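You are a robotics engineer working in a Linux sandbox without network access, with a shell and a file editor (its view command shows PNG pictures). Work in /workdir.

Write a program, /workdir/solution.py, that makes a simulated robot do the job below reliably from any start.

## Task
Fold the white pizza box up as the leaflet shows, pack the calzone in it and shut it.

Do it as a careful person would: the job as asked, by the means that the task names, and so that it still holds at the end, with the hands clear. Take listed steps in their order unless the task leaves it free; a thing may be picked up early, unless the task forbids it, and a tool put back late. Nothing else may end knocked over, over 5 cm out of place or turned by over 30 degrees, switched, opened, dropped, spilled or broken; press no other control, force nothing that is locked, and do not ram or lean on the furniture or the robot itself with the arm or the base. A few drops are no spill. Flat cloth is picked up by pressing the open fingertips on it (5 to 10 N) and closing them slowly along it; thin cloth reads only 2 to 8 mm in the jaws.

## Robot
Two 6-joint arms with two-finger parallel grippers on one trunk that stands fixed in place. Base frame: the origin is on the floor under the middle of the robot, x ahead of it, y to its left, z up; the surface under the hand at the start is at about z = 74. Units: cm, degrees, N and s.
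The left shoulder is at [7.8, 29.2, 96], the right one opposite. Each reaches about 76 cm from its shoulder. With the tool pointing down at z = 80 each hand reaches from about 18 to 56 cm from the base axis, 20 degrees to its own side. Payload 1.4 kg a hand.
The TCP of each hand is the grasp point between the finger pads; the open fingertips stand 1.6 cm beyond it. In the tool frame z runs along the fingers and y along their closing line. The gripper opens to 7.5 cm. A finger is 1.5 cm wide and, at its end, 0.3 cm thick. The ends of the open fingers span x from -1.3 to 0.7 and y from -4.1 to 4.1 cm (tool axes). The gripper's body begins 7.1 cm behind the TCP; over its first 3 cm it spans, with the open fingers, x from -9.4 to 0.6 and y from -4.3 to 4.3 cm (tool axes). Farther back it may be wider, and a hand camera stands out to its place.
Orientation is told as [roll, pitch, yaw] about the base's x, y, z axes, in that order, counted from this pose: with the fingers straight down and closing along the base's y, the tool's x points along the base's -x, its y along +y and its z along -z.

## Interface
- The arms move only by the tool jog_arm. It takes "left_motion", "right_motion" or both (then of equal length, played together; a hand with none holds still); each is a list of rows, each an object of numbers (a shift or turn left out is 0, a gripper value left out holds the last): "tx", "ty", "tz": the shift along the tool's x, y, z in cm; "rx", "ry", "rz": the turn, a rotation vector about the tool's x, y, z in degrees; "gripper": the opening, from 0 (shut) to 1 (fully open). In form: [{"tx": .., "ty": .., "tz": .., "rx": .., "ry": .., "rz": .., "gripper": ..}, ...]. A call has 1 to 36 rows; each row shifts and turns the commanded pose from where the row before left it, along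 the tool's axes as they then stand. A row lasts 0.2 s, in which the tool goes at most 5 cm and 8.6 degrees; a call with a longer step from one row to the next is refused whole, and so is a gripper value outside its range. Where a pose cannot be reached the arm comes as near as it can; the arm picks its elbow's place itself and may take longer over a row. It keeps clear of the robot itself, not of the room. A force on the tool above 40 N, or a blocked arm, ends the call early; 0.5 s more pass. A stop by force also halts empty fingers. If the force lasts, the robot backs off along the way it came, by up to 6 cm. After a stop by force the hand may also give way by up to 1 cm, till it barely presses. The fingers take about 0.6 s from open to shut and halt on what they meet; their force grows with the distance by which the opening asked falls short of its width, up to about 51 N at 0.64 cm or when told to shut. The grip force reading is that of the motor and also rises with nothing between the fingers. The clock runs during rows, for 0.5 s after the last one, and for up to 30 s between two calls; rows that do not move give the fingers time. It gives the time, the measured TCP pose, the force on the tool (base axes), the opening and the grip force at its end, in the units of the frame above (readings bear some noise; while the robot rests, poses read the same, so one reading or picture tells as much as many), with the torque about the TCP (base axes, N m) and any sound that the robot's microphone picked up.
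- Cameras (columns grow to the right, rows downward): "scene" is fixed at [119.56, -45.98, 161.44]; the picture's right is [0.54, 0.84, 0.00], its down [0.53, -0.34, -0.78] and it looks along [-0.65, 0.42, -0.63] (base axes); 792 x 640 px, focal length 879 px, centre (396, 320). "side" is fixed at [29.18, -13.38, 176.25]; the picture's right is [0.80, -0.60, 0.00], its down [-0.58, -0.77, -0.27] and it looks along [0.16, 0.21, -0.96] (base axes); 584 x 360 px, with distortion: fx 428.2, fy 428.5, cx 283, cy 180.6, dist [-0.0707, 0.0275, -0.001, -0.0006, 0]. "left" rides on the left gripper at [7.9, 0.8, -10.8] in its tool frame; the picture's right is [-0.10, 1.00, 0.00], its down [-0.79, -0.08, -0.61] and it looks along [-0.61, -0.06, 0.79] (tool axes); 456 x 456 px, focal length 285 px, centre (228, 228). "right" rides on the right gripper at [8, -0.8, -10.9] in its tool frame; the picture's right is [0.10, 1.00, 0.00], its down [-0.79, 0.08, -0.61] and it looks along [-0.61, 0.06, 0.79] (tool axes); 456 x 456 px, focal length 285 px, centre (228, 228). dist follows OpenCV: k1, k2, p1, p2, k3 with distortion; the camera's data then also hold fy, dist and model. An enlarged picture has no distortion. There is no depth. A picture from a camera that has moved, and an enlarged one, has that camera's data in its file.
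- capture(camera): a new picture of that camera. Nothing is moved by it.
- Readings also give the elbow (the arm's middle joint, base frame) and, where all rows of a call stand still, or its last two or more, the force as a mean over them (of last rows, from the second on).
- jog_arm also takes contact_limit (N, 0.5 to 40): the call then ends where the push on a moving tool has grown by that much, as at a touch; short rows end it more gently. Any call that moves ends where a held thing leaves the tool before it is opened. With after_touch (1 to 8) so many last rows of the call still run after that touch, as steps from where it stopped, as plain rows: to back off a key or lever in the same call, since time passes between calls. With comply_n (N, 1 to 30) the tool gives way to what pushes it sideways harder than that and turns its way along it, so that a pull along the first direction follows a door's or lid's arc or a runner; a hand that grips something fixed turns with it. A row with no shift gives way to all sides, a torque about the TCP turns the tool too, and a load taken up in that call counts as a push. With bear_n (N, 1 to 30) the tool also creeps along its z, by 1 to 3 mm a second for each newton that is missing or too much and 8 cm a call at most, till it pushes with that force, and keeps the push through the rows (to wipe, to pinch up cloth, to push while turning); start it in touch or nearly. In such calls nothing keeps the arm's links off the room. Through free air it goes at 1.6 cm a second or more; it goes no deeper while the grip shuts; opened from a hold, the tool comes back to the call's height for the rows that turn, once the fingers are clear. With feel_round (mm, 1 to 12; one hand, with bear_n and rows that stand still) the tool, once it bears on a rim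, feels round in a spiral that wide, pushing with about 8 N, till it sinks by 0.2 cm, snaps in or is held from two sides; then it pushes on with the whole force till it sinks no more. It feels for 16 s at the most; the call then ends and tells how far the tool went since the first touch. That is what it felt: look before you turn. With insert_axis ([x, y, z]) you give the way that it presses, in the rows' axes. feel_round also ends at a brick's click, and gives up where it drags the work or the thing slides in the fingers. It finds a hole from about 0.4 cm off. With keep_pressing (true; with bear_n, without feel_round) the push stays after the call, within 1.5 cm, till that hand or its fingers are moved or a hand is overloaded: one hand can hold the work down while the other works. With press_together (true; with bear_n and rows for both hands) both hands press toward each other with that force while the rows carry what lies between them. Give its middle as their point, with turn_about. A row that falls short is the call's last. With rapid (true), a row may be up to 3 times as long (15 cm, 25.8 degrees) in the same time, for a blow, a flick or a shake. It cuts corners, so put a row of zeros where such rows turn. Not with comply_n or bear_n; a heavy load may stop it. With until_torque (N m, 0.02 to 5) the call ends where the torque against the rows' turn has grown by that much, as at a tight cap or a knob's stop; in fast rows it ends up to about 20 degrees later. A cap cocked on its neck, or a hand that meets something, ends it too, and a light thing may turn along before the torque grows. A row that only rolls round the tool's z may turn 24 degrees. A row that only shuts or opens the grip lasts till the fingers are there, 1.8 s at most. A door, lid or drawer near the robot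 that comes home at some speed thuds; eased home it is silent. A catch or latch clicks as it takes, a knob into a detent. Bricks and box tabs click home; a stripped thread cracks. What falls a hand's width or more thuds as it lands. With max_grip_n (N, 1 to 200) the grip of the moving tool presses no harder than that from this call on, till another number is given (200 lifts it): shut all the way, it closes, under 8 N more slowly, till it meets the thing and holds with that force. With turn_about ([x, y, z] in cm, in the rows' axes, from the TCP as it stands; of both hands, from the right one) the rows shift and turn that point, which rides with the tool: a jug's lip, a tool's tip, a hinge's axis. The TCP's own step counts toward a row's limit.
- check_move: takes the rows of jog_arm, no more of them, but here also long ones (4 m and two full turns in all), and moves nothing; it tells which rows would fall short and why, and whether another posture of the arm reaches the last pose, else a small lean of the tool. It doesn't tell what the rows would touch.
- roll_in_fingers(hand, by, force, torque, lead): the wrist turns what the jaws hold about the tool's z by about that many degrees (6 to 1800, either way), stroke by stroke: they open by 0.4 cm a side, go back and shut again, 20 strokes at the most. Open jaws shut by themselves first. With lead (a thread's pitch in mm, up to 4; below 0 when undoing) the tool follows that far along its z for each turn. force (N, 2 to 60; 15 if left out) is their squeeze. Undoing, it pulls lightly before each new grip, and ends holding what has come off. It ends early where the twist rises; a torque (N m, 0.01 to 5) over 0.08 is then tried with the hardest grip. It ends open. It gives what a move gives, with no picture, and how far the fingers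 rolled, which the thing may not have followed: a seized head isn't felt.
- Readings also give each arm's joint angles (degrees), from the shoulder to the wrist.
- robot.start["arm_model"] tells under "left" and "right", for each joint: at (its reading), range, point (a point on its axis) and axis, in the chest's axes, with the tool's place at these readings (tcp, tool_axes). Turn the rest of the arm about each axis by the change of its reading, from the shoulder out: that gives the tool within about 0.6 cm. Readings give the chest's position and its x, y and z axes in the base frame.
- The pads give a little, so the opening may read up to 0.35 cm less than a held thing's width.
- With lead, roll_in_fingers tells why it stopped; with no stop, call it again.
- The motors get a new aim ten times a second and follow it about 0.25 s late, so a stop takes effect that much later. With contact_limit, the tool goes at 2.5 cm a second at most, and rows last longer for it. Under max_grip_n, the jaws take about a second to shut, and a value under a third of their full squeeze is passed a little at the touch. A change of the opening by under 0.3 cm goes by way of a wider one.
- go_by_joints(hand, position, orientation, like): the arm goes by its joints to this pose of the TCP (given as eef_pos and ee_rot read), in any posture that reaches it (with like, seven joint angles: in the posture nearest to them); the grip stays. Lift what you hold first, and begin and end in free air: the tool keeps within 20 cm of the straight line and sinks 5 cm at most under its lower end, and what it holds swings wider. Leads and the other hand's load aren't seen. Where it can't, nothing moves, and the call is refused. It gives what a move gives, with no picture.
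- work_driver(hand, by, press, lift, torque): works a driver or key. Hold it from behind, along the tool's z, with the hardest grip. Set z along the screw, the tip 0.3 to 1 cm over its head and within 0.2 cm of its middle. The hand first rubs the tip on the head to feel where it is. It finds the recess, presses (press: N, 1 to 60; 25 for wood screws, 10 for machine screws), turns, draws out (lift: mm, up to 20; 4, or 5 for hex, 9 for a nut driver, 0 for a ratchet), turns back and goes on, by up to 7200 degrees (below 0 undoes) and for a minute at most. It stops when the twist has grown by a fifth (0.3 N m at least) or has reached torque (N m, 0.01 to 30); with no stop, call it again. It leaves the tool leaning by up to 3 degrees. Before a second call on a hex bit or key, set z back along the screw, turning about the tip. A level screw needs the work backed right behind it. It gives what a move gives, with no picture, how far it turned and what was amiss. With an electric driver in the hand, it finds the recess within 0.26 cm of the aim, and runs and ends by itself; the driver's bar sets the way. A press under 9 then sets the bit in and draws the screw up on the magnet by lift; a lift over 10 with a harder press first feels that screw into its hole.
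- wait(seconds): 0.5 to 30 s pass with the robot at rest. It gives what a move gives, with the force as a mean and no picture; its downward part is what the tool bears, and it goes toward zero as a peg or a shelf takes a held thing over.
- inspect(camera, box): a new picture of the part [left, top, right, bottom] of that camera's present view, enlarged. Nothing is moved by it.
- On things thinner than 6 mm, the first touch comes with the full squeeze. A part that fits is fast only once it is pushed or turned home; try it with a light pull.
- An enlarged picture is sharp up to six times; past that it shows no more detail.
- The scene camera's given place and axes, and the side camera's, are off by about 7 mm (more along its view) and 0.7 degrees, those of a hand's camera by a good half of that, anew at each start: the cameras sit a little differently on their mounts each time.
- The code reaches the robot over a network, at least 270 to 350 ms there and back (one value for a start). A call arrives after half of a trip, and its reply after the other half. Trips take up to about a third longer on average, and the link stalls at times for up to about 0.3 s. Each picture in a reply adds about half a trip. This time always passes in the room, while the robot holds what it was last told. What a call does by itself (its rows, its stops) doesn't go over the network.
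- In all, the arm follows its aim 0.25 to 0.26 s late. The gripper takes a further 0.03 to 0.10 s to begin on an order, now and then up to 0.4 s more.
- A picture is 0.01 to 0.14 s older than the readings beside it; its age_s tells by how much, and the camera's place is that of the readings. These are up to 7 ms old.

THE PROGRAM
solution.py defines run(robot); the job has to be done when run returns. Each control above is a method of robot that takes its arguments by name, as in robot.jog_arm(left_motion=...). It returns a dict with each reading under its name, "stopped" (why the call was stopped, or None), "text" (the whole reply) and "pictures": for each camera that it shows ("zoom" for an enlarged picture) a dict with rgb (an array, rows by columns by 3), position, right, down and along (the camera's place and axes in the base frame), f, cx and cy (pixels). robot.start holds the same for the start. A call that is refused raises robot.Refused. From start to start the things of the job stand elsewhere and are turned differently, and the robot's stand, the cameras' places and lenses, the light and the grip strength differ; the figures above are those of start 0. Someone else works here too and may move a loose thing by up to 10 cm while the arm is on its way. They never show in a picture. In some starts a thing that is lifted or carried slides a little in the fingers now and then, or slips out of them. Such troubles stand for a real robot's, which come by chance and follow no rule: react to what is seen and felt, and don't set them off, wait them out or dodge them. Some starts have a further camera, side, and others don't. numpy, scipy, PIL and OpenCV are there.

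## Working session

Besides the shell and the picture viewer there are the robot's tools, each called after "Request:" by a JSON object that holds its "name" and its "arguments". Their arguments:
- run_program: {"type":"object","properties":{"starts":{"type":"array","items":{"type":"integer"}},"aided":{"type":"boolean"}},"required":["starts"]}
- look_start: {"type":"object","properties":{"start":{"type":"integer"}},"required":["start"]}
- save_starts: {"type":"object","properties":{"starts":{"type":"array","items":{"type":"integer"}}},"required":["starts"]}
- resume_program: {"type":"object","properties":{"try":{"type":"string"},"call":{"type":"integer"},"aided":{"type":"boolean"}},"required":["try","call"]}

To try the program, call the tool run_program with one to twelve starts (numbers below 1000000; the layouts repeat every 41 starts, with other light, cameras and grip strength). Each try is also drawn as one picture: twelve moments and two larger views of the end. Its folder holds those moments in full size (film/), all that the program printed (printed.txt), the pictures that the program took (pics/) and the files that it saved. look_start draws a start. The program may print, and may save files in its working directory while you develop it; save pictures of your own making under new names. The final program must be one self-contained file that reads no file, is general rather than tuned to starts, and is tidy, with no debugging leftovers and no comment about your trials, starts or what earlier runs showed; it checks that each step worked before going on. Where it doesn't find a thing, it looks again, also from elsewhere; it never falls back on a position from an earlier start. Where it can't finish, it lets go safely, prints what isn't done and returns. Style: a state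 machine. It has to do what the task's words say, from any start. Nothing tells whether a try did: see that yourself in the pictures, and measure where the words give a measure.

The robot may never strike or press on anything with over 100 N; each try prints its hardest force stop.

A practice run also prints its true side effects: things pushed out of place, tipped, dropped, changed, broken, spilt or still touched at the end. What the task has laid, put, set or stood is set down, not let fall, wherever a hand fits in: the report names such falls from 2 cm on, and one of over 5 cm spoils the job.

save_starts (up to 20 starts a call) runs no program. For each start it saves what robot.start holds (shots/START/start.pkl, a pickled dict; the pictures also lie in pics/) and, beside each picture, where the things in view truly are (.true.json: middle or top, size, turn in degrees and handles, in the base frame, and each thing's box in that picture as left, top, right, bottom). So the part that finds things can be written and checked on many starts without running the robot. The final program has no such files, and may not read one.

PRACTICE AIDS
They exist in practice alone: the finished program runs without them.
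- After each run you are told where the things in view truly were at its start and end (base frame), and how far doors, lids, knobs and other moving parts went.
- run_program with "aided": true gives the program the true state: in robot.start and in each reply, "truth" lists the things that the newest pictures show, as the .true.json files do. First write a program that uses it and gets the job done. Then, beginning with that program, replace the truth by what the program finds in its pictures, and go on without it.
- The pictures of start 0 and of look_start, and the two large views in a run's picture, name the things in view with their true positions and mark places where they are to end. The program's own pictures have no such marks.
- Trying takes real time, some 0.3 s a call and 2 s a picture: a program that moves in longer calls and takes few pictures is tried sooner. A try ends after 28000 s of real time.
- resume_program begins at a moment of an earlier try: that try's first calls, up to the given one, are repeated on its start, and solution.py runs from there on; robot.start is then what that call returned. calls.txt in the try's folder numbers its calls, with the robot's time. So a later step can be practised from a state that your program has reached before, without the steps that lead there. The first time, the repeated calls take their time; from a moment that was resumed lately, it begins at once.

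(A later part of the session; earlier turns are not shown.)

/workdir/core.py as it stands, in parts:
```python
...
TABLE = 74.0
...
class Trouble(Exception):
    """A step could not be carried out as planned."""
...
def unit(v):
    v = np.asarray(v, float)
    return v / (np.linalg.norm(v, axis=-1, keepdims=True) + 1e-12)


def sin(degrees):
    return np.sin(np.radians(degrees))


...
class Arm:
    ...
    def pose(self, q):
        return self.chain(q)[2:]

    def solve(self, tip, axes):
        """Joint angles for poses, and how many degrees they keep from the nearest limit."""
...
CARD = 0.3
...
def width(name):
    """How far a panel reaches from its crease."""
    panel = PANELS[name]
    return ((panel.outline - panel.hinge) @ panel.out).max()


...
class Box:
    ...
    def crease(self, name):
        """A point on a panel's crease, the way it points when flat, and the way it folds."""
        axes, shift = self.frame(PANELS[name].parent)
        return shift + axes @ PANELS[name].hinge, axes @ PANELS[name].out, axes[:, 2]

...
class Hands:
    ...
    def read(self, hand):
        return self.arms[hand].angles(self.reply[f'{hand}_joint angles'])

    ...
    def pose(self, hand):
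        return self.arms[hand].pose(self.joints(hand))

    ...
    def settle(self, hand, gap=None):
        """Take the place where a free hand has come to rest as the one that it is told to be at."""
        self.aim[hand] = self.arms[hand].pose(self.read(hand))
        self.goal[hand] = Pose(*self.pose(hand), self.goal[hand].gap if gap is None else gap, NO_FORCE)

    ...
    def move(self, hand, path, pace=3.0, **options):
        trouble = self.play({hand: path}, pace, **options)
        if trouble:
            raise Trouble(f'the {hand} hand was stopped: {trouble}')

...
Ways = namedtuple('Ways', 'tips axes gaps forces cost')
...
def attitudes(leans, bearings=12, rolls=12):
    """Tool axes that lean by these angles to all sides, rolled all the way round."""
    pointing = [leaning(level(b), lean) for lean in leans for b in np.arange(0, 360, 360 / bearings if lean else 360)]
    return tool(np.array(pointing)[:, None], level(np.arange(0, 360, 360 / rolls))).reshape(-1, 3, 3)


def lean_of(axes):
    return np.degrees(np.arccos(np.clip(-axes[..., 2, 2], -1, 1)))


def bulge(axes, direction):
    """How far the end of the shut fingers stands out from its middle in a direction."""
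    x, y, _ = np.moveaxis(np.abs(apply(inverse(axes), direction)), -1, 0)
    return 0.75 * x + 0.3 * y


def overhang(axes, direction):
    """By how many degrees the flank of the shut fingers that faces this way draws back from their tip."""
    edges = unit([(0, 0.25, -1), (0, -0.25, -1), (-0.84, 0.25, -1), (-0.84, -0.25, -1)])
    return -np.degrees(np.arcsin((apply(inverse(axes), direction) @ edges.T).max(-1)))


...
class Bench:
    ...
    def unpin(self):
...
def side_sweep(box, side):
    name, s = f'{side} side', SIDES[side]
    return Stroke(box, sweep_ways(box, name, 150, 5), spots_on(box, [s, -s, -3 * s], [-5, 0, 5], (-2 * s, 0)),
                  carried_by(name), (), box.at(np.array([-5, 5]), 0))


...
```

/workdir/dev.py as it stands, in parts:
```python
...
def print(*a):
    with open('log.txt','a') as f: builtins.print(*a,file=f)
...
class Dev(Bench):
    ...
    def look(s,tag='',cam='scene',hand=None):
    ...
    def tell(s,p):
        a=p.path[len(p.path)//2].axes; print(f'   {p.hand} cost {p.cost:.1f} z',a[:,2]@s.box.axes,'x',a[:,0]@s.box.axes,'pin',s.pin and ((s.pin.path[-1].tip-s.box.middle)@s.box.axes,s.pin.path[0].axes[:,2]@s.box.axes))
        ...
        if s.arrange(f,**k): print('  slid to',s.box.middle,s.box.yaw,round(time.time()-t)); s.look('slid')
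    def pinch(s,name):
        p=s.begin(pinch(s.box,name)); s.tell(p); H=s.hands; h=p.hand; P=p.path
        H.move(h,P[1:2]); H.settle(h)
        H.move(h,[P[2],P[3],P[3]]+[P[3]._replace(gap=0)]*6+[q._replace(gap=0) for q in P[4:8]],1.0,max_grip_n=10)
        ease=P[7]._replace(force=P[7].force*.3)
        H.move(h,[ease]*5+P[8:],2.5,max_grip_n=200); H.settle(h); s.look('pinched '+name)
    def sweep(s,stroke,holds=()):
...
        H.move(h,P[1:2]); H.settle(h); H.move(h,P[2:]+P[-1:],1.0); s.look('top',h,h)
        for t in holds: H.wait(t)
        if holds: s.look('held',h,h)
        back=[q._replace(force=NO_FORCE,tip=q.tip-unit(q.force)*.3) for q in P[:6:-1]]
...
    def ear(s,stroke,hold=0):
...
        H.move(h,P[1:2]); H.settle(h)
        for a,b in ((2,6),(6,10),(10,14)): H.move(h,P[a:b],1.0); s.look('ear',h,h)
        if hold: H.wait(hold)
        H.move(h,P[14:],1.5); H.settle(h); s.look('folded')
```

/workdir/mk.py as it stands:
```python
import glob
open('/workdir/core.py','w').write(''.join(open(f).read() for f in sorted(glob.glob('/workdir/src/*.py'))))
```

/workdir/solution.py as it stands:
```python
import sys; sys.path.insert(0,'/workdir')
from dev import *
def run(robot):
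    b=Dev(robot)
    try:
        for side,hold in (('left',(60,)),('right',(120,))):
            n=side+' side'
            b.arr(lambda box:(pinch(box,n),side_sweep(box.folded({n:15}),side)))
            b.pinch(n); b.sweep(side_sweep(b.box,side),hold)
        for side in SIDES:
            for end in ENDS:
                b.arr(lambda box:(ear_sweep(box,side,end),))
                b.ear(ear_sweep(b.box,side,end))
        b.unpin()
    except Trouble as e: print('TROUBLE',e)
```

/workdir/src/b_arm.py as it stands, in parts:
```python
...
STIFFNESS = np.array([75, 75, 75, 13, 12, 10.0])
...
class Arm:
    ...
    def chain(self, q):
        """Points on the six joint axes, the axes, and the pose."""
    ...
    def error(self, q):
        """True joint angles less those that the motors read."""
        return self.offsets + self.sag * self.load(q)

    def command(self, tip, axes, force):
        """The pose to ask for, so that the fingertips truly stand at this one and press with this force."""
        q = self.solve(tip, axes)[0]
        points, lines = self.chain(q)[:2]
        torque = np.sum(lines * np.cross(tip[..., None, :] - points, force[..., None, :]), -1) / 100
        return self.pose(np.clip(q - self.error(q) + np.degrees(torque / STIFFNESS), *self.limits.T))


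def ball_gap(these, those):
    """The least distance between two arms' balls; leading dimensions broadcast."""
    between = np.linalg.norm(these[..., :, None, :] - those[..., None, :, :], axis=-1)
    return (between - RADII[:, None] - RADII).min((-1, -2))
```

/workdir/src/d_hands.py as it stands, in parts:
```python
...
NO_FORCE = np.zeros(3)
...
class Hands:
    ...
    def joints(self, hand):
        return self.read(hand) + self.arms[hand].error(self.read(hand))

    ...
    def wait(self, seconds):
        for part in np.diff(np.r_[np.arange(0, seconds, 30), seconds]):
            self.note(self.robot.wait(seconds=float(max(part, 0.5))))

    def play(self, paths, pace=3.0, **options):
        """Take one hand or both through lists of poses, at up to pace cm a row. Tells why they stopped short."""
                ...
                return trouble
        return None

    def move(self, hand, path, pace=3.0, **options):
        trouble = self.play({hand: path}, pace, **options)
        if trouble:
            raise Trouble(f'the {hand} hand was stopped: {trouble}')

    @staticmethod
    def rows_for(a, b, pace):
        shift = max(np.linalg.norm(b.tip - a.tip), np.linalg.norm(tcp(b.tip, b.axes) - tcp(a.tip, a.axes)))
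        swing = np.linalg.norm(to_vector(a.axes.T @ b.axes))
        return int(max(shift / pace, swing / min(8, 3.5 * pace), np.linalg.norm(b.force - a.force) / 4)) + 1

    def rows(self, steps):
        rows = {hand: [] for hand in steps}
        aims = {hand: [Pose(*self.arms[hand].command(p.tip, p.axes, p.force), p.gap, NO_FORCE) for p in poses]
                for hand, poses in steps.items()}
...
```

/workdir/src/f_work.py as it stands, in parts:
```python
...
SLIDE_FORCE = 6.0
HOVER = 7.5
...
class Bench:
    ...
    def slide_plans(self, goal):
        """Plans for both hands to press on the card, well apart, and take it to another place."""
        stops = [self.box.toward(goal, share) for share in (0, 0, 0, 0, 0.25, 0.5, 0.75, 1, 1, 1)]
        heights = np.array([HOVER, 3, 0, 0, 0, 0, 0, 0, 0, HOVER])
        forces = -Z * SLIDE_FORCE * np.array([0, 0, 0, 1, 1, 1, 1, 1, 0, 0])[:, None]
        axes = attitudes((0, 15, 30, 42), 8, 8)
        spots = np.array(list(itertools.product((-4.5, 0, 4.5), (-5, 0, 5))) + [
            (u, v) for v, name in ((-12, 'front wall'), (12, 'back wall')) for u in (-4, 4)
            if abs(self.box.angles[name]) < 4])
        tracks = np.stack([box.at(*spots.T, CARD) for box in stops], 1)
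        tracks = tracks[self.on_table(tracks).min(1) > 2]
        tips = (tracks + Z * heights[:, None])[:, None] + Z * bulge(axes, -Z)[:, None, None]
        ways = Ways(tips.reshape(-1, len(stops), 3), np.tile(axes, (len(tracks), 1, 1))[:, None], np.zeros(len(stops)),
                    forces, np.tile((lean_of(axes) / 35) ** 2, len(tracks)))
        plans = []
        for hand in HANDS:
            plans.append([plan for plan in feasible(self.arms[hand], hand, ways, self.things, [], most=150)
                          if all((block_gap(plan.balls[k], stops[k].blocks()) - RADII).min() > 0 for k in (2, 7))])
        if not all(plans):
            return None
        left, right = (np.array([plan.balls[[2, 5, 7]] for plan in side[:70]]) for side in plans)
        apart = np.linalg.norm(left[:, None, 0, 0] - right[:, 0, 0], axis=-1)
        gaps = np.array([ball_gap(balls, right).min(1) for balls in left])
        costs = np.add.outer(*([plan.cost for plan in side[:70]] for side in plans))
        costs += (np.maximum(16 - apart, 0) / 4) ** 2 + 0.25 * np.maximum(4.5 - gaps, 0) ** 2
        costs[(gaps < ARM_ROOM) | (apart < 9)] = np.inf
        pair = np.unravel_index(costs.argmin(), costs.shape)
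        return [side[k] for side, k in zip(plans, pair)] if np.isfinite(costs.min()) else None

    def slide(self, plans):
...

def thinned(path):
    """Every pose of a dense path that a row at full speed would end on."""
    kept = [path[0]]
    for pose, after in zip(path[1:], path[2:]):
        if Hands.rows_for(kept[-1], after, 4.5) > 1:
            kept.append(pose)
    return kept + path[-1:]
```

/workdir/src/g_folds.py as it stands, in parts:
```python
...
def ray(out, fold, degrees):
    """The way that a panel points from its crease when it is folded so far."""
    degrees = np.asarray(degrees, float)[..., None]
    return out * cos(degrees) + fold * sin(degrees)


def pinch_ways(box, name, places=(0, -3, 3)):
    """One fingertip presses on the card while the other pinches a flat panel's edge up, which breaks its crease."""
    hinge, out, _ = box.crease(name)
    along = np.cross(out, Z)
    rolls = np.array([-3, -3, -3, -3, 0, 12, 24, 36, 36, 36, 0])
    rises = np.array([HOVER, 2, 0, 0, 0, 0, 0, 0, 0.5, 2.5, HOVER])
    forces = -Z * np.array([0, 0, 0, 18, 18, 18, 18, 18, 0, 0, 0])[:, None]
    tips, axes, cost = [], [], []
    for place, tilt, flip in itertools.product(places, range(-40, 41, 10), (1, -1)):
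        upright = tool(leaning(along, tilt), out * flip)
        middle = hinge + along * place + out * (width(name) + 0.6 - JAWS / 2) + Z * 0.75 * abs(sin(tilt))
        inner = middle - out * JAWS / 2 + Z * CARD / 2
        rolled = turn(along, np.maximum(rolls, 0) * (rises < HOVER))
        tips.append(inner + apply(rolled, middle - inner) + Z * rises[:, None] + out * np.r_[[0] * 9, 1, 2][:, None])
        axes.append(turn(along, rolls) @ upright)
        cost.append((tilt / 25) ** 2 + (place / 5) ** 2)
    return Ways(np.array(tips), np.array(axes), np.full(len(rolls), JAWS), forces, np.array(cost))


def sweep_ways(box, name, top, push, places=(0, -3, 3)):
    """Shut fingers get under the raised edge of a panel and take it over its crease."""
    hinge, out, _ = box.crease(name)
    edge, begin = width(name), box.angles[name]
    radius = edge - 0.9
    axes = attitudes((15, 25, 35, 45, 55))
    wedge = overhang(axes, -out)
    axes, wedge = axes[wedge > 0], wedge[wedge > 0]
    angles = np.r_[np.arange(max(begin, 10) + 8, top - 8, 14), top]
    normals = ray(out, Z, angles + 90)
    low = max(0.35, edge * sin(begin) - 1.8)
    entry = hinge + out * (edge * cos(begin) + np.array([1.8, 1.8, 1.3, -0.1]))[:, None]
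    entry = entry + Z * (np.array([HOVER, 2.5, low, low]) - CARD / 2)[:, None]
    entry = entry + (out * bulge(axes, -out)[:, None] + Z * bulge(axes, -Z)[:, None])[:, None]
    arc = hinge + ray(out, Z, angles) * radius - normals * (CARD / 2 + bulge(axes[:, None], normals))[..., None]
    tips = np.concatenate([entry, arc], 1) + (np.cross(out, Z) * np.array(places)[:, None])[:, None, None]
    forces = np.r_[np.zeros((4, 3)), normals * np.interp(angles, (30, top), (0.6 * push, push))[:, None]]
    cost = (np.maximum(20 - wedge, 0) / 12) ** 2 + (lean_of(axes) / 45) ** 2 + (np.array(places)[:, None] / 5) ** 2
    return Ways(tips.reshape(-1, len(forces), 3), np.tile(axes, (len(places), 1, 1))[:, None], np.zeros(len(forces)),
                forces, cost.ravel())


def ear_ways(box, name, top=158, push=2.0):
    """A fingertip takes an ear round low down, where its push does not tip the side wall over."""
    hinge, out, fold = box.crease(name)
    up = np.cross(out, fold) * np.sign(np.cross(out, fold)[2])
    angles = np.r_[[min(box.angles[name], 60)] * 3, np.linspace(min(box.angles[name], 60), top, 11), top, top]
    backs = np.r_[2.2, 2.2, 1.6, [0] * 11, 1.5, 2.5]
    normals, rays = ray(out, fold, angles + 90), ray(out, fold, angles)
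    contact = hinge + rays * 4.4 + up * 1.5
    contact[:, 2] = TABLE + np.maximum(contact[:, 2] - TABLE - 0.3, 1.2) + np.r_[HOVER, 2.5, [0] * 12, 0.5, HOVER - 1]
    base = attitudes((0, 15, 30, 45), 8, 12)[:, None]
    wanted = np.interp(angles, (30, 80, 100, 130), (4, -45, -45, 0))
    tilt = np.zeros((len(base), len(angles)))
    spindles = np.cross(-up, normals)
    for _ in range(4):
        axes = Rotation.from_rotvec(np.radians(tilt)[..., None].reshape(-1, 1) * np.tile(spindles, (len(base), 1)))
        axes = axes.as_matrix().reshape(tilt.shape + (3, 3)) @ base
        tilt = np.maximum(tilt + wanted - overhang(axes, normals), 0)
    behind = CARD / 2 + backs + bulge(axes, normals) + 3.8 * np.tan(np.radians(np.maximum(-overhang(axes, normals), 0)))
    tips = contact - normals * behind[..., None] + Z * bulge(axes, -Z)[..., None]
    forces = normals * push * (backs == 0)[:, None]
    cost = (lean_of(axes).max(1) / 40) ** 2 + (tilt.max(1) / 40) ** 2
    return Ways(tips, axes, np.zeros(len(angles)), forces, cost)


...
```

```bash
cd /workdir && ./lg | cut -c1-260
```

```text
/workdir/runs/029_start22
#1 t0   box(38.5,2.6,47.7,0) 
  slid to [38.5  5.6 74. ] 47.66300076606714 11
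#7 t14 slid  box(38.6,4.1,47.4,0) 
   left cost 0.0 z [-0.21 -0.   -0.98] x [ 0.  1. -0.] pin None
#13 t38 pinched left side  box(38.4,3.9,47.4,0) ls=13
   right cost 0.6 z [ 0.56  0.12 -0.82] x [0.28 0.9  0.33] pin (array([ 3. , -0. ,  0.3]), array([ 0.,  0., -1.]))
#20 t55 top r tip(-13.9 0.3 0.4) goal(-7.5 -0.8 2.6) F(-23 -5 25) g0.0 box(40.0,5.9,43.0,0) ls=10
#23 t117 held r tip(-14.0 0.3 0.4) goal(-7.5 -0.8 2.6) F(-21 -7 25) g0.0 box(40.0,5.9,43.0,0) ls=10
#25 t121 swept  box(40.0,5.9,43.0,0) ls=14
   left cost 0.2 z [ 0.2  -0.17 -0.96] x [ 0.04  0.98 -0.17] pin None
#31 t143 pinched right side  box(40.5,6.3,43.5,0) ls=14
TROUBLE the arms do not reach there
```

```bash
cd /workdir && python3 - <<'E'
s=open('src/g_folds.py').read()
a=s.index("def sweep_ways"); b=s.index("def ear_ways")
s=s[:a]+'''def sweep_ways(box, name, top, push, places=(0, -3, 3)):
    """Shut fingers take the raised edge of a panel up on their flank, and then over its crease with their tip."""
    hinge, out, _ = box.crease(name)
    edge, begin = width(name), box.angles[name]
    axes = attitudes((15, 25, 35, 45, 55))
    wedge = overhang(axes, -out)
    axes, wedge = axes[wedge > 0], wedge[wedge > 0]
    angles = np.r_[[begin] * 4, np.arange(begin, top - 8, 13), top]
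    rays, normals = ray(out, Z, angles), ray(out, Z, angles + 90)
    flank = np.maximum(angles, 90 - wedge[:, None])
    facing = ray(out, Z, flank + 90)
    lap = np.clip(edge * sin(begin) - 0.45 - bulge(axes, -Z), 0.3, 0.9)[:, None] + np.interp(angles, (60, 110), (0, 0.3))
    tips = hinge + rays * edge - ray(out, Z, flank) * lap[..., None] - normals * CARD / 2
    tips = tips - facing * bulge(axes[:, None], facing)[..., None]
    tips[:, :4] += out * np.array([1.8, 1.8, 1.3, 0.3])[:, None] + Z * np.array([HOVER - 1, 2, 0, 0])[:, None]
    forces = normals * np.interp(angles, (begin, begin + 20, top), (1, 0.7 * push, push))[:, None]
    forces = (forces - rays * np.interp(angles, (35, 80), (3.5, 0))[:, None]) * (np.arange(len(angles)) > 3)[:, None]
    tips = tips + (np.cross(out, Z) * np.array(places)[:, None])[:, None, None]
    cost = ((wedge - 10) / 15) ** 2 + (lean_of(axes) / 45) ** 2 + (np.array(places)[:, None] / 5) ** 2
    return Ways(tips.reshape(-1, len(forces), 3), np.tile(axes, (len(places), 1, 1))[:, None], np.zeros(len(forces)),
                forces, cost.ravel())


'''+s[b:]
s=s.replace("0, 12, 24, 36, 36, 36, 0])","0, 15, 30, 45, 45, 45, 0])")
open('src/g_folds.py','w').write(s)
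s=open('src/f_work.py').read()
s=s.replace("""        tips = (tracks + Z""","""        tips = (tracks + Z""")
s=s.replace("""        return [side[k] for side, k in zip(plans, pair)] if np.isfinite(costs.min()) else None
""","""        return [with_drag(side[k]) for side, k in zip(plans, pair)] if np.isfinite(costs.min()) else None
""")
s=s.replace("""def thinned(path):""","""def with_drag(plan):
    \"\"\"A plan for sliding, with the force that the table's friction takes.\"\"\"
    path = list(plan.path)
    for k in range(4, 8):
        path[k] = path[k]._replace(force=path[k].force + unit(path[k].tip - path[k - 1].tip) * 0.55 * SLIDE_FORCE)
    return plan._replace(path=path)


def thinned(path):""")
open('src/f_work.py','w').write(s)
s=open('dev.py').read()
a=s.index("        H.move(h,[P[2],P[3],P[3]]"); b=s.index("        ease=P[7]")
s=s[:a]+"""        H.move(h,[P[2],P[3],P[3]],1.0); s.look('down',h,h)
        H.move(h,[P[3]._replace(gap=0)]*6,1.0,max_grip_n=14); s.look('shut',h,h)
        H.move(h,[q._replace(gap=0) for q in P[4:8]],1.0,max_grip_n=14); s.look('rolled',h,h)
"""+s[b:]
s=s.replace("H.move(h,P[2:]+P[-1:],1.0); s.look('top',h,h)","H.move(h,P[2:5],1.0); s.look('touch',h,h); H.move(h,P[5:7],1.0); s.look('up',h,h)\n        if H.pose(h)[0][2]<TABLE+1.2: raise Trouble('stuck')\n        H.move(h,P[7:]+P[-1:],1.0); s.look('top',h,h)")
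s=s.replace("P[:6:-1]","P[:8:-1]")
open('dev.py','w').write(s)
E
python3 mk.py; sed -i 's/b=Dev(robot)/b=Dev(robot,base=7)/' solution.py; sed -n 1,12p runs/029_start22/calls.txt | cut -c1-100
```

```text
1 0.2 s capture
2 5.3 s jog_arm
3 8.0 s jog_arm
4 9.2 s jog_arm
5 12.6 s jog_arm
6 14.0 s jog_arm
7 14.3 s capture
8 17.2 s jog_arm
9 21.7 s jog_arm
10 22.9 s jog_arm
11 34.2 s jog_arm
12 38.3 s jog_arm
```

Request:
{"name": "resume_program", "arguments": {"try": "029_start22", "call": 7, "aided": true}}

```text
start 22: the program ran to its end; ended at 308 s after 57 calls; force stops 0; side effects: takeout box is still touched; picture: runs/030_start22/film.png
truly, at the start (base frame, cm): white pizza box middle [38.5, 2.6, 74.1], turned 48.0 degrees; calzone middle [62.6, -18.0, 76.7], turned -144.0 degrees; white pizza box inside top [38.4, 2.7, 74.3], turned 48.0 degrees; white pizza box back wall middle [29.8, 10.5, 74.1], turned to -0.0 degrees (shut 90.0, open 0.0); white pizza box right back ear middle [37.4, 18.9, 74.1], turned to 0.0 degrees (shut 90.0, open 0.0); white pizza box lid middle [21.4, 18.1, 74.1], turned to 0.0 degrees (shut 90.0, open 0.0); white pizza box right lid wing middle [28.1, 26.0, 74.1], turned to 0.0 degrees (shut 90.0, open 0.0); white pizza box left back ear middle [22.2, 2.1, 74.1], turned to 0.0 degrees (shut 90.0, open 0.0); white pizza box right side middle [46.1, 11.0, 74.1], turned to 0.0 degrees (shut 90.0, open 0.0); white pizza box left lid wing middle [14.2, 10.7, 74.1], turned to 0.0 degrees (shut 90.0, open 0.0); white pizza box left side middle [30.9, -5.8, 74.1], turned to 0.0 degrees (shut 90.0, open 0.0); white pizza box left front ear middle [39.6, -13.7, 74.1], turned to -0.0 degrees (shut 90.0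, open 0.0); white pizza box lid flap middle [13.4, 25.4, 74.1], turned to 0.0 degrees (shut 90.0, open 0.0); white pizza box front wall middle [47.3, -5.4, 74.1], turned to -0.0 degrees (shut 90.0, open 0.0); white pizza box right front ear middle [54.8, 3.1, 74.1], turned to -0.0 degrees (shut 90.0, open 0.0); white pizza box wall top middle [49.5, -7.4, 74.1], turned to -0.0 degrees (shut 90.0, open 0.0)
truly, at the end (base frame, cm): white pizza box middle [39.5, 5.5, 74.1], turned 45.0 degrees; calzone middle [62.6, -18.0, 76.7], turned -144.0 degrees; white pizza box inside top [39.4, 5.7, 74.3], turned 45.0 degrees; white pizza box left side middle [31.6, -2.4, 75.0], turned to 19.0 degrees (shut 90.0, open 0.0); white pizza box right side middle [45.8, 11.9, 76.8], turned to 84.0 degrees (shut 90.0, open 0.0); white pizza box back wall middle [31.1, 13.9, 74.2], turned to 0.1 degrees (shut 90.0, open 0.0); white pizza box front wall middle [47.9, -2.8, 74.2], turned to 0.0 degrees (shut 90.0, open 0.0); white pizza box left back ear middle [23.3, 5.9, 75.0], turned to 0.0 degrees (shut 90.0, open 0.0); white pizza box left front ear middle [40.0, -10.7, 75.0], turned to -0.0 degrees (shut 90.0, open 0.0); white pizza box right back ear middle [37.5, 20.2, 76.8], turned to -0.8 degrees (shut 90.0, open 0.0); white pizza box right front ear middle [54.2, 3.6, 76.8], turned to -0.8 degrees (shut 90.0, open 0.0); white pizza box wall top middle [50.0, -4.9, 74.2], turned to -0.0 degrees (shut 90.0, open 0.0); white pizza box inner wall middle [52.1, -7.0, 74.2], turned to -0.0 degrees (shut 90.0, open 0.0); pizza box leaflet middle [52.0, 40.0, 87.3], turned -45.0 degrees; white pizza box lid middle [23.1, 21.8, 74.2], turned to -0.1 degrees (shut 90.0, open 0.0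); white pizza box left lid wing middle [15.6, 14.8, 74.2], turned to 0.0 degrees (shut 90.0, open 0.0)
truly, parts that move: white pizza box back wall turns from 90 (shut) to 0 (open) degrees: -0 at the start, -0 to 0.2 on the way, 0.1 at the end; white pizza box right back ear turns from 90 (shut) to 0 (open) degrees: 0 at the start, -13 to 0.3 on the way, -0.8 at the end; white pizza box lid turns from 90 (shut) to 0 (open) degrees: 0 at the start, -0.2 to 0 on the way, -0.1 at the end; white pizza box right lid wing turns from 90 (shut) to 0 (open) degrees: 0 at the start, 0 to 0 on the way, 0 at the end; white pizza box left back ear turns from 90 (shut) to 0 (open) degrees: 0 at the start, 0 to 0 on the way, 0 at the end; white pizza box right side turns from 90 (shut) to 0 (open) degrees: 0 at the start, 0 to 140.9 on the way, 84 at the end; white pizza box left lid wing turns from 90 (shut) to 0 (open) degrees: 0 at the start, 0 to 0 on the way, 0 at the end; white pizza box left side turns from 90 (shut) to 0 (open) degrees: 0 at the start, 0 to 30.6 on the way, 19 at the end
```

```bash
cd /workdir && ./lg | cut -c1-200
```

```text
/workdir/runs/030_start22
#8 t14   box(38.6,4.1,47.4,0) 
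   left cost 0.0 z [-0.26  0.   -0.97] x [-0.  1.  0.] pin None
#13 t27 down l tip(-10.9 0.0 0.2) goal(-10.8 -0.0 0.2) F(1 3 19) g7.45 box(38.6,4.1,47.4,0) 
#15 t34 shut l tip(-11.2 -0.1 0.3) goal(-10.7 -0.0 0.2) F(0 0 20) g5.86 box(38.5,4.0,47.4,0) 
#17 t39 rolled l tip(-9.7 0.0 1.4) goal(-10.0 0.0 2.8) F(-1 3 14) g3.02 box(38.7,4.2,47.4,0) ls=12
#19 t44 pinched left side  box(38.7,4.2,47.4,0) ls=12
   right cost 0.3 z [ 0.41  0.09 -0.91] x [0.29 0.93 0.23] pin (array([ 3.  , -0.  ,  0.38]), array([-0.26,  0.01, -0.97]))
#26 t57 touch r tip(-14.2 -0.1 0.8) goal(-14.4 -0.0 0.6) F(-6 1 3) g0.0 box(38.7,4.3,47.7,0) ls=13
#28 t59 up r tip(-13.5 -0.0 2.4) goal(-13.5 -0.0 2.8) F(-4 -1 -3) g0.0 box(38.7,4.3,47.7,0) ls=31
#30 t64 top r tip(-14.0 0.1 0.3) goal(-6.4 -0.5 2.7) F(-16 -2 16) g0.0 box(39.6,5.6,45.2,0) ls=6
#33 t126 held r tip(-14.0 0.1 0.3) goal(-6.4 -0.5 2.7) F(-16 -3 16) g0.0 box(39.6,5.6,45.2,0) ls=6
#35 t130 swept  box(39.6,5.6,45.2,0) ls=19
   left cost 0.2 z [ 0.25 -0.17 -0.95] x [ 0.04  0.98 -0.17] pin None
#40 t139 down l tip(10.9 0.4 0.0) goal(10.9 0.0 0.3) F(-1 -1 19) g7.48 box(39.5,5.6,44.8,0) ls=19
#42 t146 shut l tip(10.9 0.3 0.0) goal(10.4 0.0 0.3) F(1 -2 19) g5.48 box(39.9,5.9,45.2,0) ls=19
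#44 t151 rolled l tip(9.6 0.1 1.4) goal(9.6 -0.1 3.0) F(-1 -4 14) g3.16 box(39.8,5.8,45.7,0) ls=19 rs=10
#46 t156 pinched right side  box(39.6,5.7,45.2,0) ls=19 rs=10
   left cost 0.8 z [-0.3  -0.3  -0.91] x [-0.25  0.94 -0.23] pin (array([-3.  , -0.  ,  0.38]), array([ 0.26, -0.  , -0.97]))
#53 t172 touch l tip(13.8 0.3 0.3) goal(14.4 0.0 0.6) F(4 -1 1) g0.0 box(39.6,5.6,45.4,0) ls=19 rs=10
#55 t175 up l tip(13.2 0.3 1.9) goal(13.5 0.0 2.9) F(2 4 -1) g0.0 box(39.6,5.6,45.4,0) ls=19 rs=28
#57 t180 top l tip(5.7 0.1 2.9) goal(4.8 0.1 2.9) F(7 -2 8) g0.0 box(39.6,5.6,45.4,0) ls=19 rs=140 rfe=-10 rbe=-10
#62 t303 held l tip(5.8 0.0 2.8) goal(5.0 0.1 2.9) F(4 0 7) g0.0 box(39.5,5.5,45.2,0) ls=19 rs=141 rfe=-13 rbe=-13
#64 t307 swept  box(39.5,5.5,45.2,0) ls=19 rs=84
TROUBLE there is no place for the box where the arms reach it
```

```bash
cd /workdir && grep -n "" runs/030_start22/calls.txt | sed -n 17,32p | cut -c1-80; cat > solution.py <<'E'
import sys; sys.path.insert(0,'/workdir')
from dev import *
def run(robot):
    b=Dev(robot,base=19)
    try:
        p=b.begin(side_sweep(b.box,'left')); H=b.hands; h=p.hand; P=p.path
        H.move(h,P[1:2]); H.settle(h); H.move(h,P[2:5],1.0)
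        for q in P[5:12]:
            H.move(h,[q],1.0); b.look('',h,h); print('     ',H.read(h),b.arms[h].solve(*H.aim[h])[0],q.force@b.box.axes)
    except Trouble as e: print('TROUBLE',e)
E
```

```text
17:17 39.1 s capture
18:18 43.7 s jog_arm
19:19 44.0 s capture
20:20 46.7 s jog_arm
21:21 48.0 s jog_arm
22:22 50.2 s jog_arm
23:23 53.5 s jog_arm
24:24 54.9 s jog_arm
25:25 56.8 s jog_arm
26:26 57.2 s capture
27:27 59.0 s jog_arm
28:28 59.4 s capture
29:29 64.0 s jog_arm
30:30 64.3 s capture
31:31 95.3 s wait
32:32 126.2 s wait
```

Request:
{"name": "resume_program", "arguments": {"try": "030_start22", "call": 19, "aided": true}}

```text
start 22: the program ran to its end; ended at 70 s after 21 calls; force stops 0; side effects: takeout box is still touched; takeout box left side is still touched; picture: runs/031_start22/film.png
truly, at the start (base frame, cm): white pizza box middle [38.5, 2.6, 74.1], turned 48.0 degrees; calzone middle [62.6, -18.0, 76.7], turned -144.0 degrees; white pizza box inside top [38.4, 2.7, 74.3], turned 48.0 degrees; white pizza box back wall middle [29.8, 10.5, 74.1], turned to -0.0 degrees (shut 90.0, open 0.0); white pizza box right back ear middle [37.4, 18.9, 74.1], turned to 0.0 degrees (shut 90.0, open 0.0); white pizza box lid middle [21.4, 18.1, 74.1], turned to 0.0 degrees (shut 90.0, open 0.0); white pizza box right lid wing middle [28.1, 26.0, 74.1], turned to 0.0 degrees (shut 90.0, open 0.0); white pizza box left back ear middle [22.2, 2.1, 74.1], turned to 0.0 degrees (shut 90.0, open 0.0); white pizza box right side middle [46.1, 11.0, 74.1], turned to 0.0 degrees (shut 90.0, open 0.0); white pizza box left lid wing middle [14.2, 10.7, 74.1], turned to 0.0 degrees (shut 90.0, open 0.0); white pizza box left side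 middle [30.9, -5.8, 74.1], turned to 0.0 degrees (shut 90.0, open 0.0); white pizza box left front ear middle [39.6, -13.7, 74.1], turned to -0.0 degrees (shut 90.0, open 0.0); white pizza box lid flap middle [13.4, 25.4, 74.1], turned to 0.0 degrees (shut 90.0, open 0.0); white pizza box front wall middle [47.3, -5.4, 74.1], turned to -0.0 degrees (shut 90.0, open 0.0); white pizza box right front ear middle [54.8, 3.1, 74.1], turned to -0.0 degrees (shut 90.0, open 0.0); white pizza box wall top middle [49.5, -7.4, 74.1], turned to -0.0 degrees (shut 90.0, open 0.0)
truly, at the end (base frame, cm): white pizza box middle [39.2, 5.1, 74.1], turned 46.0 degrees; calzone middle [62.6, -18.0, 76.7], turned -144.0 degrees; white pizza box inside top [39.1, 5.2, 74.3], turned 46.0 degrees; white pizza box left side middle [31.8, -2.5, 76.0], turned to 44.5 degrees (shut 90.0, open 0.0); white pizza box right side middle [47.0, 13.2, 74.2], turned to 0.2 degrees (shut 90.0, open 0.0); white pizza box front wall middle [47.7, -3.1, 74.2], turned to 0.1 degrees (shut 90.0, open 0.0); white pizza box left front ear middle [40.3, -10.7, 76.0], turned to 0.0 degrees (shut 90.0, open 0.0); white pizza box back wall middle [30.7, 13.3, 74.1], turned to 0.0 degrees (shut 90.0, open 0.0); white pizza box right front ear middle [55.5, 5.0, 74.2], turned to 0.2 degrees (shut 90.0, open 0.0); white pizza box right back ear middle [38.6, 21.4, 74.2], turned to 0.2 degrees (shut 90.0, open 0.0); white pizza box wall top middle [49.8, -5.2, 74.2], turned to 0.1 degrees (shut 90.0, open 0.0); white pizza box inner wall middle [52.0, -7.3, 74.2], turned to 0.0 degrees (shut 90.0, open 0.0); white pizza box lid middle [22.5, 21.1, 74.2], turned to -0.0 degrees (shut 90.0, open 0.0); white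 pizza box left lid wing middle [15.2, 14.0, 74.2], turned to 0.0 degrees (shut 90.0, open 0.0); white pizza box right lid wing middle [29.4, 28.8, 74.2], turned to 0.0 degrees (shut 90.0, open 0.0); serving board middle [62.6, -17.9, 74.6], turned 126.0 degrees
truly, parts that move: white pizza box back wall turns from 90 (shut) to 0 (open) degrees: -0 at the start, -0 to 0.1 on the way, 0 at the end; white pizza box right back ear turns from 90 (shut) to 0 (open) degrees: 0 at the start, 0 to 0.2 on the way, 0.2 at the end; white pizza box lid turns from 90 (shut) to 0 (open) degrees: 0 at the start, -0.1 to 0 on the way, -0 at the end; white pizza box right lid wing turns from 90 (shut) to 0 (open) degrees: 0 at the start, 0 to 0 on the way, 0 at the end; white pizza box left back ear turns from 90 (shut) to 0 (open) degrees: 0 at the start, 0 to 0 on the way, 0 at the end; white pizza box right side turns from 90 (shut) to 0 (open) degrees: 0 at the start, 0 to 0.2 on the way, 0.2 at the end; white pizza box left lid wing turns from 90 (shut) to 0 (open) degrees: 0 at the start, 0 to 0 on the way, 0 at the end; white pizza box left side turns from 90 (shut) to 0 (open) degrees: 0 at the start, 0 to 46.5 on the way, 44.5 at the end
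```

```bash
cd /workdir && ./lg | cut -c1-200
```

```text
/workdir/runs/031_start22
#20 t44   box(38.7,4.2,47.4,0) ls=12
#28 t59  r tip(-13.9 -0.1 1.6) goal(-14.1 -0.1 1.8) F(-3 -1 -3) g0.0 box(38.7,4.3,47.4,0) ls=21
      [ 30.7  24.3 142.4  -4.7  77.3  98.5] [ 30.9   22.65 141.13  -8.55  77.13  99.35] [ 4.28 -0.    0.91]
#30 t60  r tip(-13.5 -0.1 2.4) goal(-13.5 -0.1 2.8) F(-4 0 -4) g0.0 box(38.7,4.3,47.4,0) ls=31
      [ 31.   22.7 140.7  -0.9  77.5  98.7] [ 31.25  20.74 139.32  -5.47  77.29  99.78] [4.78 0.   0.81]
#32 t62  r tip(-13.3 -0.1 2.8) goal(-12.6 -0.1 3.7) F(-3 -0 -5) g0.0 box(38.7,4.3,47.4,0) ls=36
      [ 31.5  21.9 138.8   3.1  78.3  99. ] [ 31.7   19.9  137.28  -1.83  77.59 100.09] [ 4.33 -0.    0.6 ]
#34 t64  r tip(-13.1 -0.0 3.2) goal(-11.6 -0.1 4.4) F(-4 -1 -4) g0.0 box(38.7,4.3,47.4,0) ls=39
      [ 31.8  21.7 136.9   6.3  78.6  99.1] [ 32.22  19.94 134.75   0.94  77.85 100.52] [ 4.06 -0.    0.59]
#36 t66  r tip(-12.6 -0.0 3.6) goal(-10.5 -0.1 4.7) F(-9 -1 1) g0.0 box(38.7,4.3,47.2,0) ls=46
      [ 32.2  21.8 134.4   9.9  78.8  99.3] [ 32.77  20.85 131.89   2.71  78.06 101.03] [4.02 0.01 0.69]
#38 t68  r tip(-12.6 -0.0 3.6) goal(-9.8 -0.3 4.9) F(-13 1 4) g0.0 box(38.9,4.7,46.5,0) ls=46
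      [ 32.8  22.9 131.7  13.   78.8  99.6] [ 33.27  22.34 129.15   4.14  78.5  101.49] [4.24 0.07 0.01]
#40 t69  r tip(-12.6 -0.0 3.4) goal(-9.1 -0.5 4.9) F(-11 -0 4) g0.0 box(39.2,5.1,46.1,0) ls=44
      [ 33.1  24.5 129.4  14.8  78.5  99.8] [ 33.75  24.44 126.58   5.31  79.04 101.86] [ 4.29  0.1  -0.98]
```

```bash
cd /workdir && python3 - <<'E'
s=open('src/b_arm.py').read()
a=s.index("    def command(self"); b=s.index("def ball_gap")
s=s[:a]+'''    def levers(self, q):
        """How far the fingertips move for a turn of each joint, cm per radian."""
        points, lines, tip, _ = self.chain(q)
        return np.cross(lines, tip - points)

    def give(self, q):
        """How far a force moves the fingertips, cm per N."""
        levers = self.levers(q)
        return levers.T @ (levers / STIFFNESS[:, None]) / 100

    def command(self, tip, axes, force):
        """The pose to ask for, so that the fingertips truly stand at this one and press with this force."""
        q = self.solve(tip, axes)[0]
        bend = np.degrees(self.levers(q) @ force / 100 / STIFFNESS)
        return self.pose(np.clip(q - self.error(q) + bend, *self.limits.T))


'''+s[b:]
open('src/b_arm.py','w').write(s)
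s=open('src/d_hands.py').read()
s=s.replace('''    @staticmethod
    def rows_for''','''    def track(self, paths, most=8.0, pace=1.5, **options):
        """Follow paths against a load, pushing the harder (by up to most N) the more the fingertips lag.

        Gives each hand's lag at the end.
        """
        extra, lags = dict.fromkeys(paths, NO_FORCE), {}
        for poses in zip(*paths.values()):
            for _ in range(3):
                trouble = self.play({hand: [pose._replace(force=pose.force + extra[hand])]
                                     for hand, pose in zip(paths, poses)}, pace, **options)
                if trouble:
                    raise Trouble(f'a hand was stopped: {trouble}')
                for hand, pose in zip(paths, poses):
                    lags[hand] = pose.tip - self.pose(hand)[0]
                    push = extra[hand] + 0.7 * np.linalg.solve(self.arms[hand].give(self.joints(hand)), lags[hand])
                    extra[hand] = push * min(1, most / (np.linalg.norm(push) + 1e-9))
                self.trace(poses, lags, extra)
                if max(np.linalg.norm(lag) for lag in lags.values()) < 0.55:
                    break
        return lags

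    def trace(self, poses, lags, extra):
        pass

    @staticmethod
    def rows_for''')
open('src/d_hands.py','w').write(s)
s=open('src/g_folds.py').read()
s=s.replace("np.interp(angles, (begin, begin + 20, top), (1, 0.7 * push, push))","np.interp(angles, (begin, begin + 20), (1, push))")
s=s.replace("np.interp(angles, (35, 80), (3.5, 0))","np.interp(angles, (35, 80), (2.0, 0))")
s=s.replace("0.3, 0.9)[:, None] + np.interp(angles, (60, 110), (0, 0.3))","0.3, 1.2)[:, None] + 0 * angles")
open('src/g_folds.py','w').write(s)
s=open('dev.py').read()
a=s.index("    def pinch(s,name):"); b=s.index("    def ear(")
s=s[:a]+'''    def tracing(s,cam=True):
        def f(poses,lags,extra):
            for (h,l),p in zip(lags.items(),poses):
                if cam: s.look('',h,h)
                print('      lag',l@s.box.axes,'F',(p.force+extra[h])@s.box.axes)
        s.hands.trace=f
    def pinch(s,name):
        p=s.begin(pinch(s.box,name)); H=s.hands; h=p.hand; P=p.path
        H.move(h,P[1:2]); H.settle(h)
        H.move(h,[P[2],P[3],P[3]],1.0); H.move(h,[P[3]._replace(gap=0)]*5+[q._replace(gap=0) for q in P[4:8]],1.5,max_grip_n=14); s.look('rolled',h,h)
        ease=P[7]._replace(force=P[7].force*.3)
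        H.move(h,[ease]*5+P[8:],2.5,max_grip_n=200); H.settle(h); s.look('pinched '+name)
    def sweep(s,stroke,holds=()):
        p=s.begin(stroke); s.tell(p); H=s.hands; h=p.hand; P=p.path
        H.move(h,P[1:2]); H.settle(h); H.move(h,P[2:5],1.0); H.track({h:P[5:]}); s.look('top',h,h)
        for t in holds: H.wait(t)
        if holds: s.look('held',h,h)
        back=[q._replace(force=NO_FORCE,tip=q.tip-unit(q.force)*.3) for q in P[:6:-1]]
        H.move(h,back+[P[0]],1.8); H.settle(h); s.look('swept')
'''+s[b:]
s=s.replace("        for a,b in ((2,6),(6,10),(10,14)): H.move(h,P[a:b],1.0); s.look('ear',h,h)\n","        H.move(h,P[2:4],1.0); H.track({h:P[4:14]},4); s.look('top',h,h)\n")
open('dev.py','w').write(s)
E
python3 mk.py; cat > solution.py <<'E'
import sys; sys.path.insert(0,'/workdir')
from dev import *
def run(robot):
    b=Dev(robot,base=19)
    try:
        b.pinch('left side'); b.tracing()
        b.sweep(side_sweep(b.box,'left'),(30,))
        b.pinch('right side'); b.pinch('right side'); del b.hands.trace
        b.sweep(side_sweep(b.box,'right'),(30,)); b.unpin()
    except Trouble as e: print('TROUBLE',e)
E
```

```text
(no output)
```

Request:
{"name": "resume_program", "arguments": {"try": "030_start22", "call": 19, "aided": true}}

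```text
start 22: the program ran to its end; ended at 246 s after 86 calls; force stops 0; side effects: none; picture: runs/032_start22/film.png
truly, at the start (base frame, cm): white pizza box middle [38.5, 2.6, 74.1], turned 48.0 degrees; calzone middle [62.6, -18.0, 76.7], turned -144.0 degrees; white pizza box inside top [38.4, 2.7, 74.3], turned 48.0 degrees; white pizza box back wall middle [29.8, 10.5, 74.1], turned to -0.0 degrees (shut 90.0, open 0.0); white pizza box right back ear middle [37.4, 18.9, 74.1], turned to 0.0 degrees (shut 90.0, open 0.0); white pizza box lid middle [21.4, 18.1, 74.1], turned to 0.0 degrees (shut 90.0, open 0.0); white pizza box right lid wing middle [28.1, 26.0, 74.1], turned to 0.0 degrees (shut 90.0, open 0.0); white pizza box left back ear middle [22.2, 2.1, 74.1], turned to 0.0 degrees (shut 90.0, open 0.0); white pizza box right side middle [46.1, 11.0, 74.1], turned to 0.0 degrees (shut 90.0, open 0.0); white pizza box left lid wing middle [14.2, 10.7, 74.1], turned to 0.0 degrees (shut 90.0, open 0.0); white pizza box left side middle [30.9, -5.8, 74.1], turned to 0.0 degrees (shut 90.0, open 0.0); white pizza box left front ear middle [39.6, -13.7, 74.1], turned to -0.0 degrees (shut 90.0, open 0.0); white pizza box lid flap middle [13.4, 25.4, 74.1], turned to 0.0 degrees (shut 90.0, open 0.0); white pizza box front wall middle [47.3, -5.4, 74.1], turned to -0.0 degrees (shut 90.0, open 0.0); white pizza box right front ear middle [54.8, 3.1, 74.1], turned to -0.0 degrees (shut 90.0, open 0.0); white pizza box wall top middle [49.5, -7.4, 74.1], turned to -0.0 degrees (shut 90.0, open 0.0)
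truly, at the end (base frame, cm): white pizza box middle [39.2, 4.9, 74.1], turned 48.0 degrees; calzone middle [62.6, -18.0, 76.7], turned -144.0 degrees; white pizza box inside top [39.0, 5.0, 74.3], turned 48.0 degrees; white pizza box left side middle [33.2, -1.6, 76.8], turned to 86.3 degrees (shut 90.0, open 0.0); white pizza box right side middle [45.2, 11.5, 76.8], turned to 82.9 degrees (shut 90.0, open 0.0); white pizza box left back ear middle [24.2, 5.8, 76.8], turned to -11.6 degrees (shut 90.0, open 0.0); white pizza box back wall middle [30.4, 12.9, 74.2], turned to 0.1 degrees (shut 90.0, open 0.0); white pizza box right back ear middle [36.6, 19.5, 76.8], turned to -0.6 degrees (shut 90.0, open 0.0); white pizza box left front ear middle [41.4, -9.9, 76.8], turned to -11.6 degrees (shut 90.0, open 0.0); white pizza box right front ear middle [53.9, 3.6, 76.8], turned to -0.6 degrees (shut 90.0, open 0.0); white pizza box front wall middle [47.9, -3.1, 74.2], turned to 0.1 degrees (shut 90.0, open 0.0); white pizza box wall top middle [50.1, -5.1, 74.2], turned to -0.0 degrees (shut 90.0, open 0.0); white pizza box inner wall middle [52.3, -7.1, 74.2], turned to -0.1 degrees (shut 90.0, open 0.0); pizza box leaflet middle [52.0, 40.0, 87.3], turned -45.0 degrees; white pizza box lid middle [22.1, 20.5, 74.2], turned to -0.2 degrees (shut 90.0, open 0.0); white pizza box left lid wing middle [14.9, 13.2, 74.2], turned to 0.1 degrees (shut 90.0, open 0.0)
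truly, parts that move: white pizza box back wall turns from 90 (shut) to 0 (open) degrees: -0 at the start, -0 to 0.2 on the way, 0.1 at the end; white pizza box right back ear turns from 90 (shut) to 0 (open) degrees: 0 at the start, -9.2 to 0.2 on the way, -0.6 at the end; white pizza box lid turns from 90 (shut) to 0 (open) degrees: 0 at the start, -0.3 to 0 on the way, -0.2 at the end; white pizza box right lid wing turns from 90 (shut) to 0 (open) degrees: 0 at the start, 0 to 0 on the way, 0 at the end; white pizza box left back ear turns from 90 (shut) to 0 (open) degrees: 0 at the start, -25.7 to 0 on the way, -11.6 at the end; white pizza box right side turns from 90 (shut) to 0 (open) degrees: 0 at the start, 0 to 139.1 on the way, 82.9 at the end; white pizza box left lid wing turns from 90 (shut) to 0 (open) degrees: 0 at the start, 0 to 0.1 on the way, 0.1 at the end; white pizza box left side turns from 90 (shut) to 0 (open) degrees: 0 at the start, 0 to 145.5 on the way, 86.3 at the end
```

```bash
cd /workdir && ./lg | cut -c1-200
```

```text
/workdir/runs/032_start22
#20 t44   box(38.7,4.2,47.4,0) ls=12
#25 t59 rolled l tip(-10.4 0.2 2.0) goal(-10.1 -0.1 2.8) F(-2 -0 15) g4.78 box(38.8,4.5,47.9,0) ls=59
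#27 t63 pinched left side  box(38.8,4.5,47.4,0) ls=28
   right cost 0.3 z [ 0.41  0.09 -0.91] x [0.29 0.93 0.23] pin (array([ 3.  , -0.  ,  0.49]), array([-0.26,  0.01, -0.97]))
#35 t78  r tip(-12.9 0.2 2.3) goal(-13.1 0.1 2.2) F(-6 -0 -2) g0.0 box(38.9,4.5,47.7,0) ls=39
      lag [-0.19 -0.03 -0.03] F [ 2.87 -0.33  2.48]
#37 t80  r tip(-11.7 0.1 3.4) goal(-12.3 0.1 3.1) F(-3 -1 -2) g0.0 box(38.9,4.5,47.7,0) ls=57
      lag [-0.54  0.02 -0.31] F [ 3.01 -0.6   3.34]
#39 t81  r tip(-11.7 0.1 3.4) goal(-12.3 0.1 3.1) F(-3 1 -2) g0.0 box(38.9,4.5,47.7,0) ls=57
      lag [-0.53  0.04 -0.28] F [ 2.08 -0.85  3.83]
#41 t83  r tip(-11.7 0.1 3.4) goal(-12.3 0.1 3.1) F(-3 -1 -2) g0.0 box(38.9,4.5,47.7,0) ls=57
      lag [-0.53  0.01 -0.27] F [ 1.07 -1.16  4.42]
#43 t84  r tip(-11.7 0.1 3.5) goal(-11.2 0.1 3.7) F(-3 -0 -2) g0.0 box(38.9,4.5,47.7,0) ls=57
      lag [0.44 0.04 0.26] F [ 1.83 -0.9   3.63]
#45 t86  r tip(-10.8 0.0 3.9) goal(-10.1 0.1 4.1) F(-8 1 -0) g0.0 box(38.9,4.5,47.7,0) ls=68
      lag [0.67 0.09 0.18] F [ 3.92 -0.16  1.19]
#47 t88  r tip(-10.3 0.1 4.1) goal(-10.1 0.1 4.1) F(-4 -0 -0) g0.0 box(38.9,4.5,47.7,0) ls=73
      lag [ 0.17  0.02 -0.04] F [4.86 0.15 0.06]
#49 t89  r tip(-9.5 0.1 4.1) goal(-9.1 0.1 4.3) F(-8 0 1) g0.0 box(38.9,4.5,47.7,0) ls=84
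      lag [0.42 0.02 0.19] F [ 5.8   0.43 -1.64]
#51 t91  r tip(-8.3 0.2 4.0) goal(-8.1 0.1 4.3) F(-7 0 1) g0.0 box(38.9,4.5,47.7,0) ls=102
      lag [ 0.23 -0.07  0.23] F [ 5.47  0.28 -2.19]
#53 t92  r tip(-7.3 0.1 3.7) goal(-7.1 0.1 4.0) F(-2 -2 0) g0.0 box(38.9,4.5,47.7,0) ls=116
      lag [ 0.23 -0.03  0.24] F [ 4.92  0.2  -2.69]
#55 t94  r tip(-6.4 0.1 3.1) goal(-6.2 0.1 3.4) F(-9 2 3) g0.0 box(38.9,4.5,47.7,0) ls=131
      lag [ 0.23 -0.01  0.3 ] F [ 3.95  0.09 -2.78]
#57 t96  r tip(-6.0 0.1 2.7) goal(-5.3 0.0 2.4) F(-10 -1 9) g0.0 box(38.9,4.6,47.7,0) ls=140 lfe=-11 lbe=-11
      lag [ 0.67 -0.03 -0.29] F [ 6.13  0.97 -7.76]
#59 t97  r tip(-5.9 0.1 2.4) goal(-5.3 0.0 2.4) F(-10 -0 10) g0.0 box(38.9,4.6,47.7,0) ls=144 lfe=-21 lbe=-21
      lag [ 0.55 -0.03  0.02] F [ 7.94  1.41 -9.59]
#60 t97 top r tip(-5.9 0.1 2.4) goal(-5.3 0.0 2.4) F(-10 -0 10) g0.0 box(38.9,4.6,47.7,0) ls=144 lfe=-21 lbe=-21
#62 t129 held r tip(-5.7 0.1 2.4) goal(-5.3 0.0 2.4) F(-8 -1 10) g0.0 box(38.9,4.6,47.7,0) ls=146 lfe=-26 lbe=-26
#64 t133 swept  box(38.9,4.6,47.7,0) ls=87 lfe=-12 lbe=-12
#70 t152 rolled l tip(9.5 0.0 1.8) goal(9.7 -0.0 3.0) F(0 0 18) g4.24 box(39.0,4.7,47.9,0) ls=87 lfe=-12 lbe=-12 rs=16
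#72 t156 pinched right side  box(39.0,4.8,47.9,0) ls=86 lfe=-12 lbe=-12 rs=16
#77 t171 rolled l tip(9.7 0.1 2.2) goal(9.5 0.1 3.0) F(3 -2 16) g4.64 box(39.3,5.0,47.7,0) ls=86 lfe=-12 lbe=-12 rs=65
#79 t176 pinched right side  box(39.2,5.0,47.7,0) ls=86 lfe=-12 lbe=-12 rs=31
   left cost 0.4 z [-0.31 -0.28 -0.91] x [-0.21  0.95 -0.23] pin (array([-3.  , -0.  ,  0.38]), array([ 0.26, -0.01, -0.97]))
#100 t207 top l tip(5.8 -0.1 2.9) goal(5.4 0.0 2.6) F(6 -1 6) g0.0 box(39.1,4.9,47.4,0) ls=86 lfe=-12 lbe=-12 rs=139 rfe=-8 rbe=-8
#102 t239 held l tip(5.8 -0.1 3.0) goal(5.4 0.0 2.6) F(3 3 6) g0.0 box(39.1,4.9,47.4,0) ls=86 lfe=-12 lbe=-12 rs=139 rfe=-9 rbe=-9
#104 t243 swept  box(39.1,4.9,47.4,0) ls=86 lfe=-12 lbe=-12 rs=83
```

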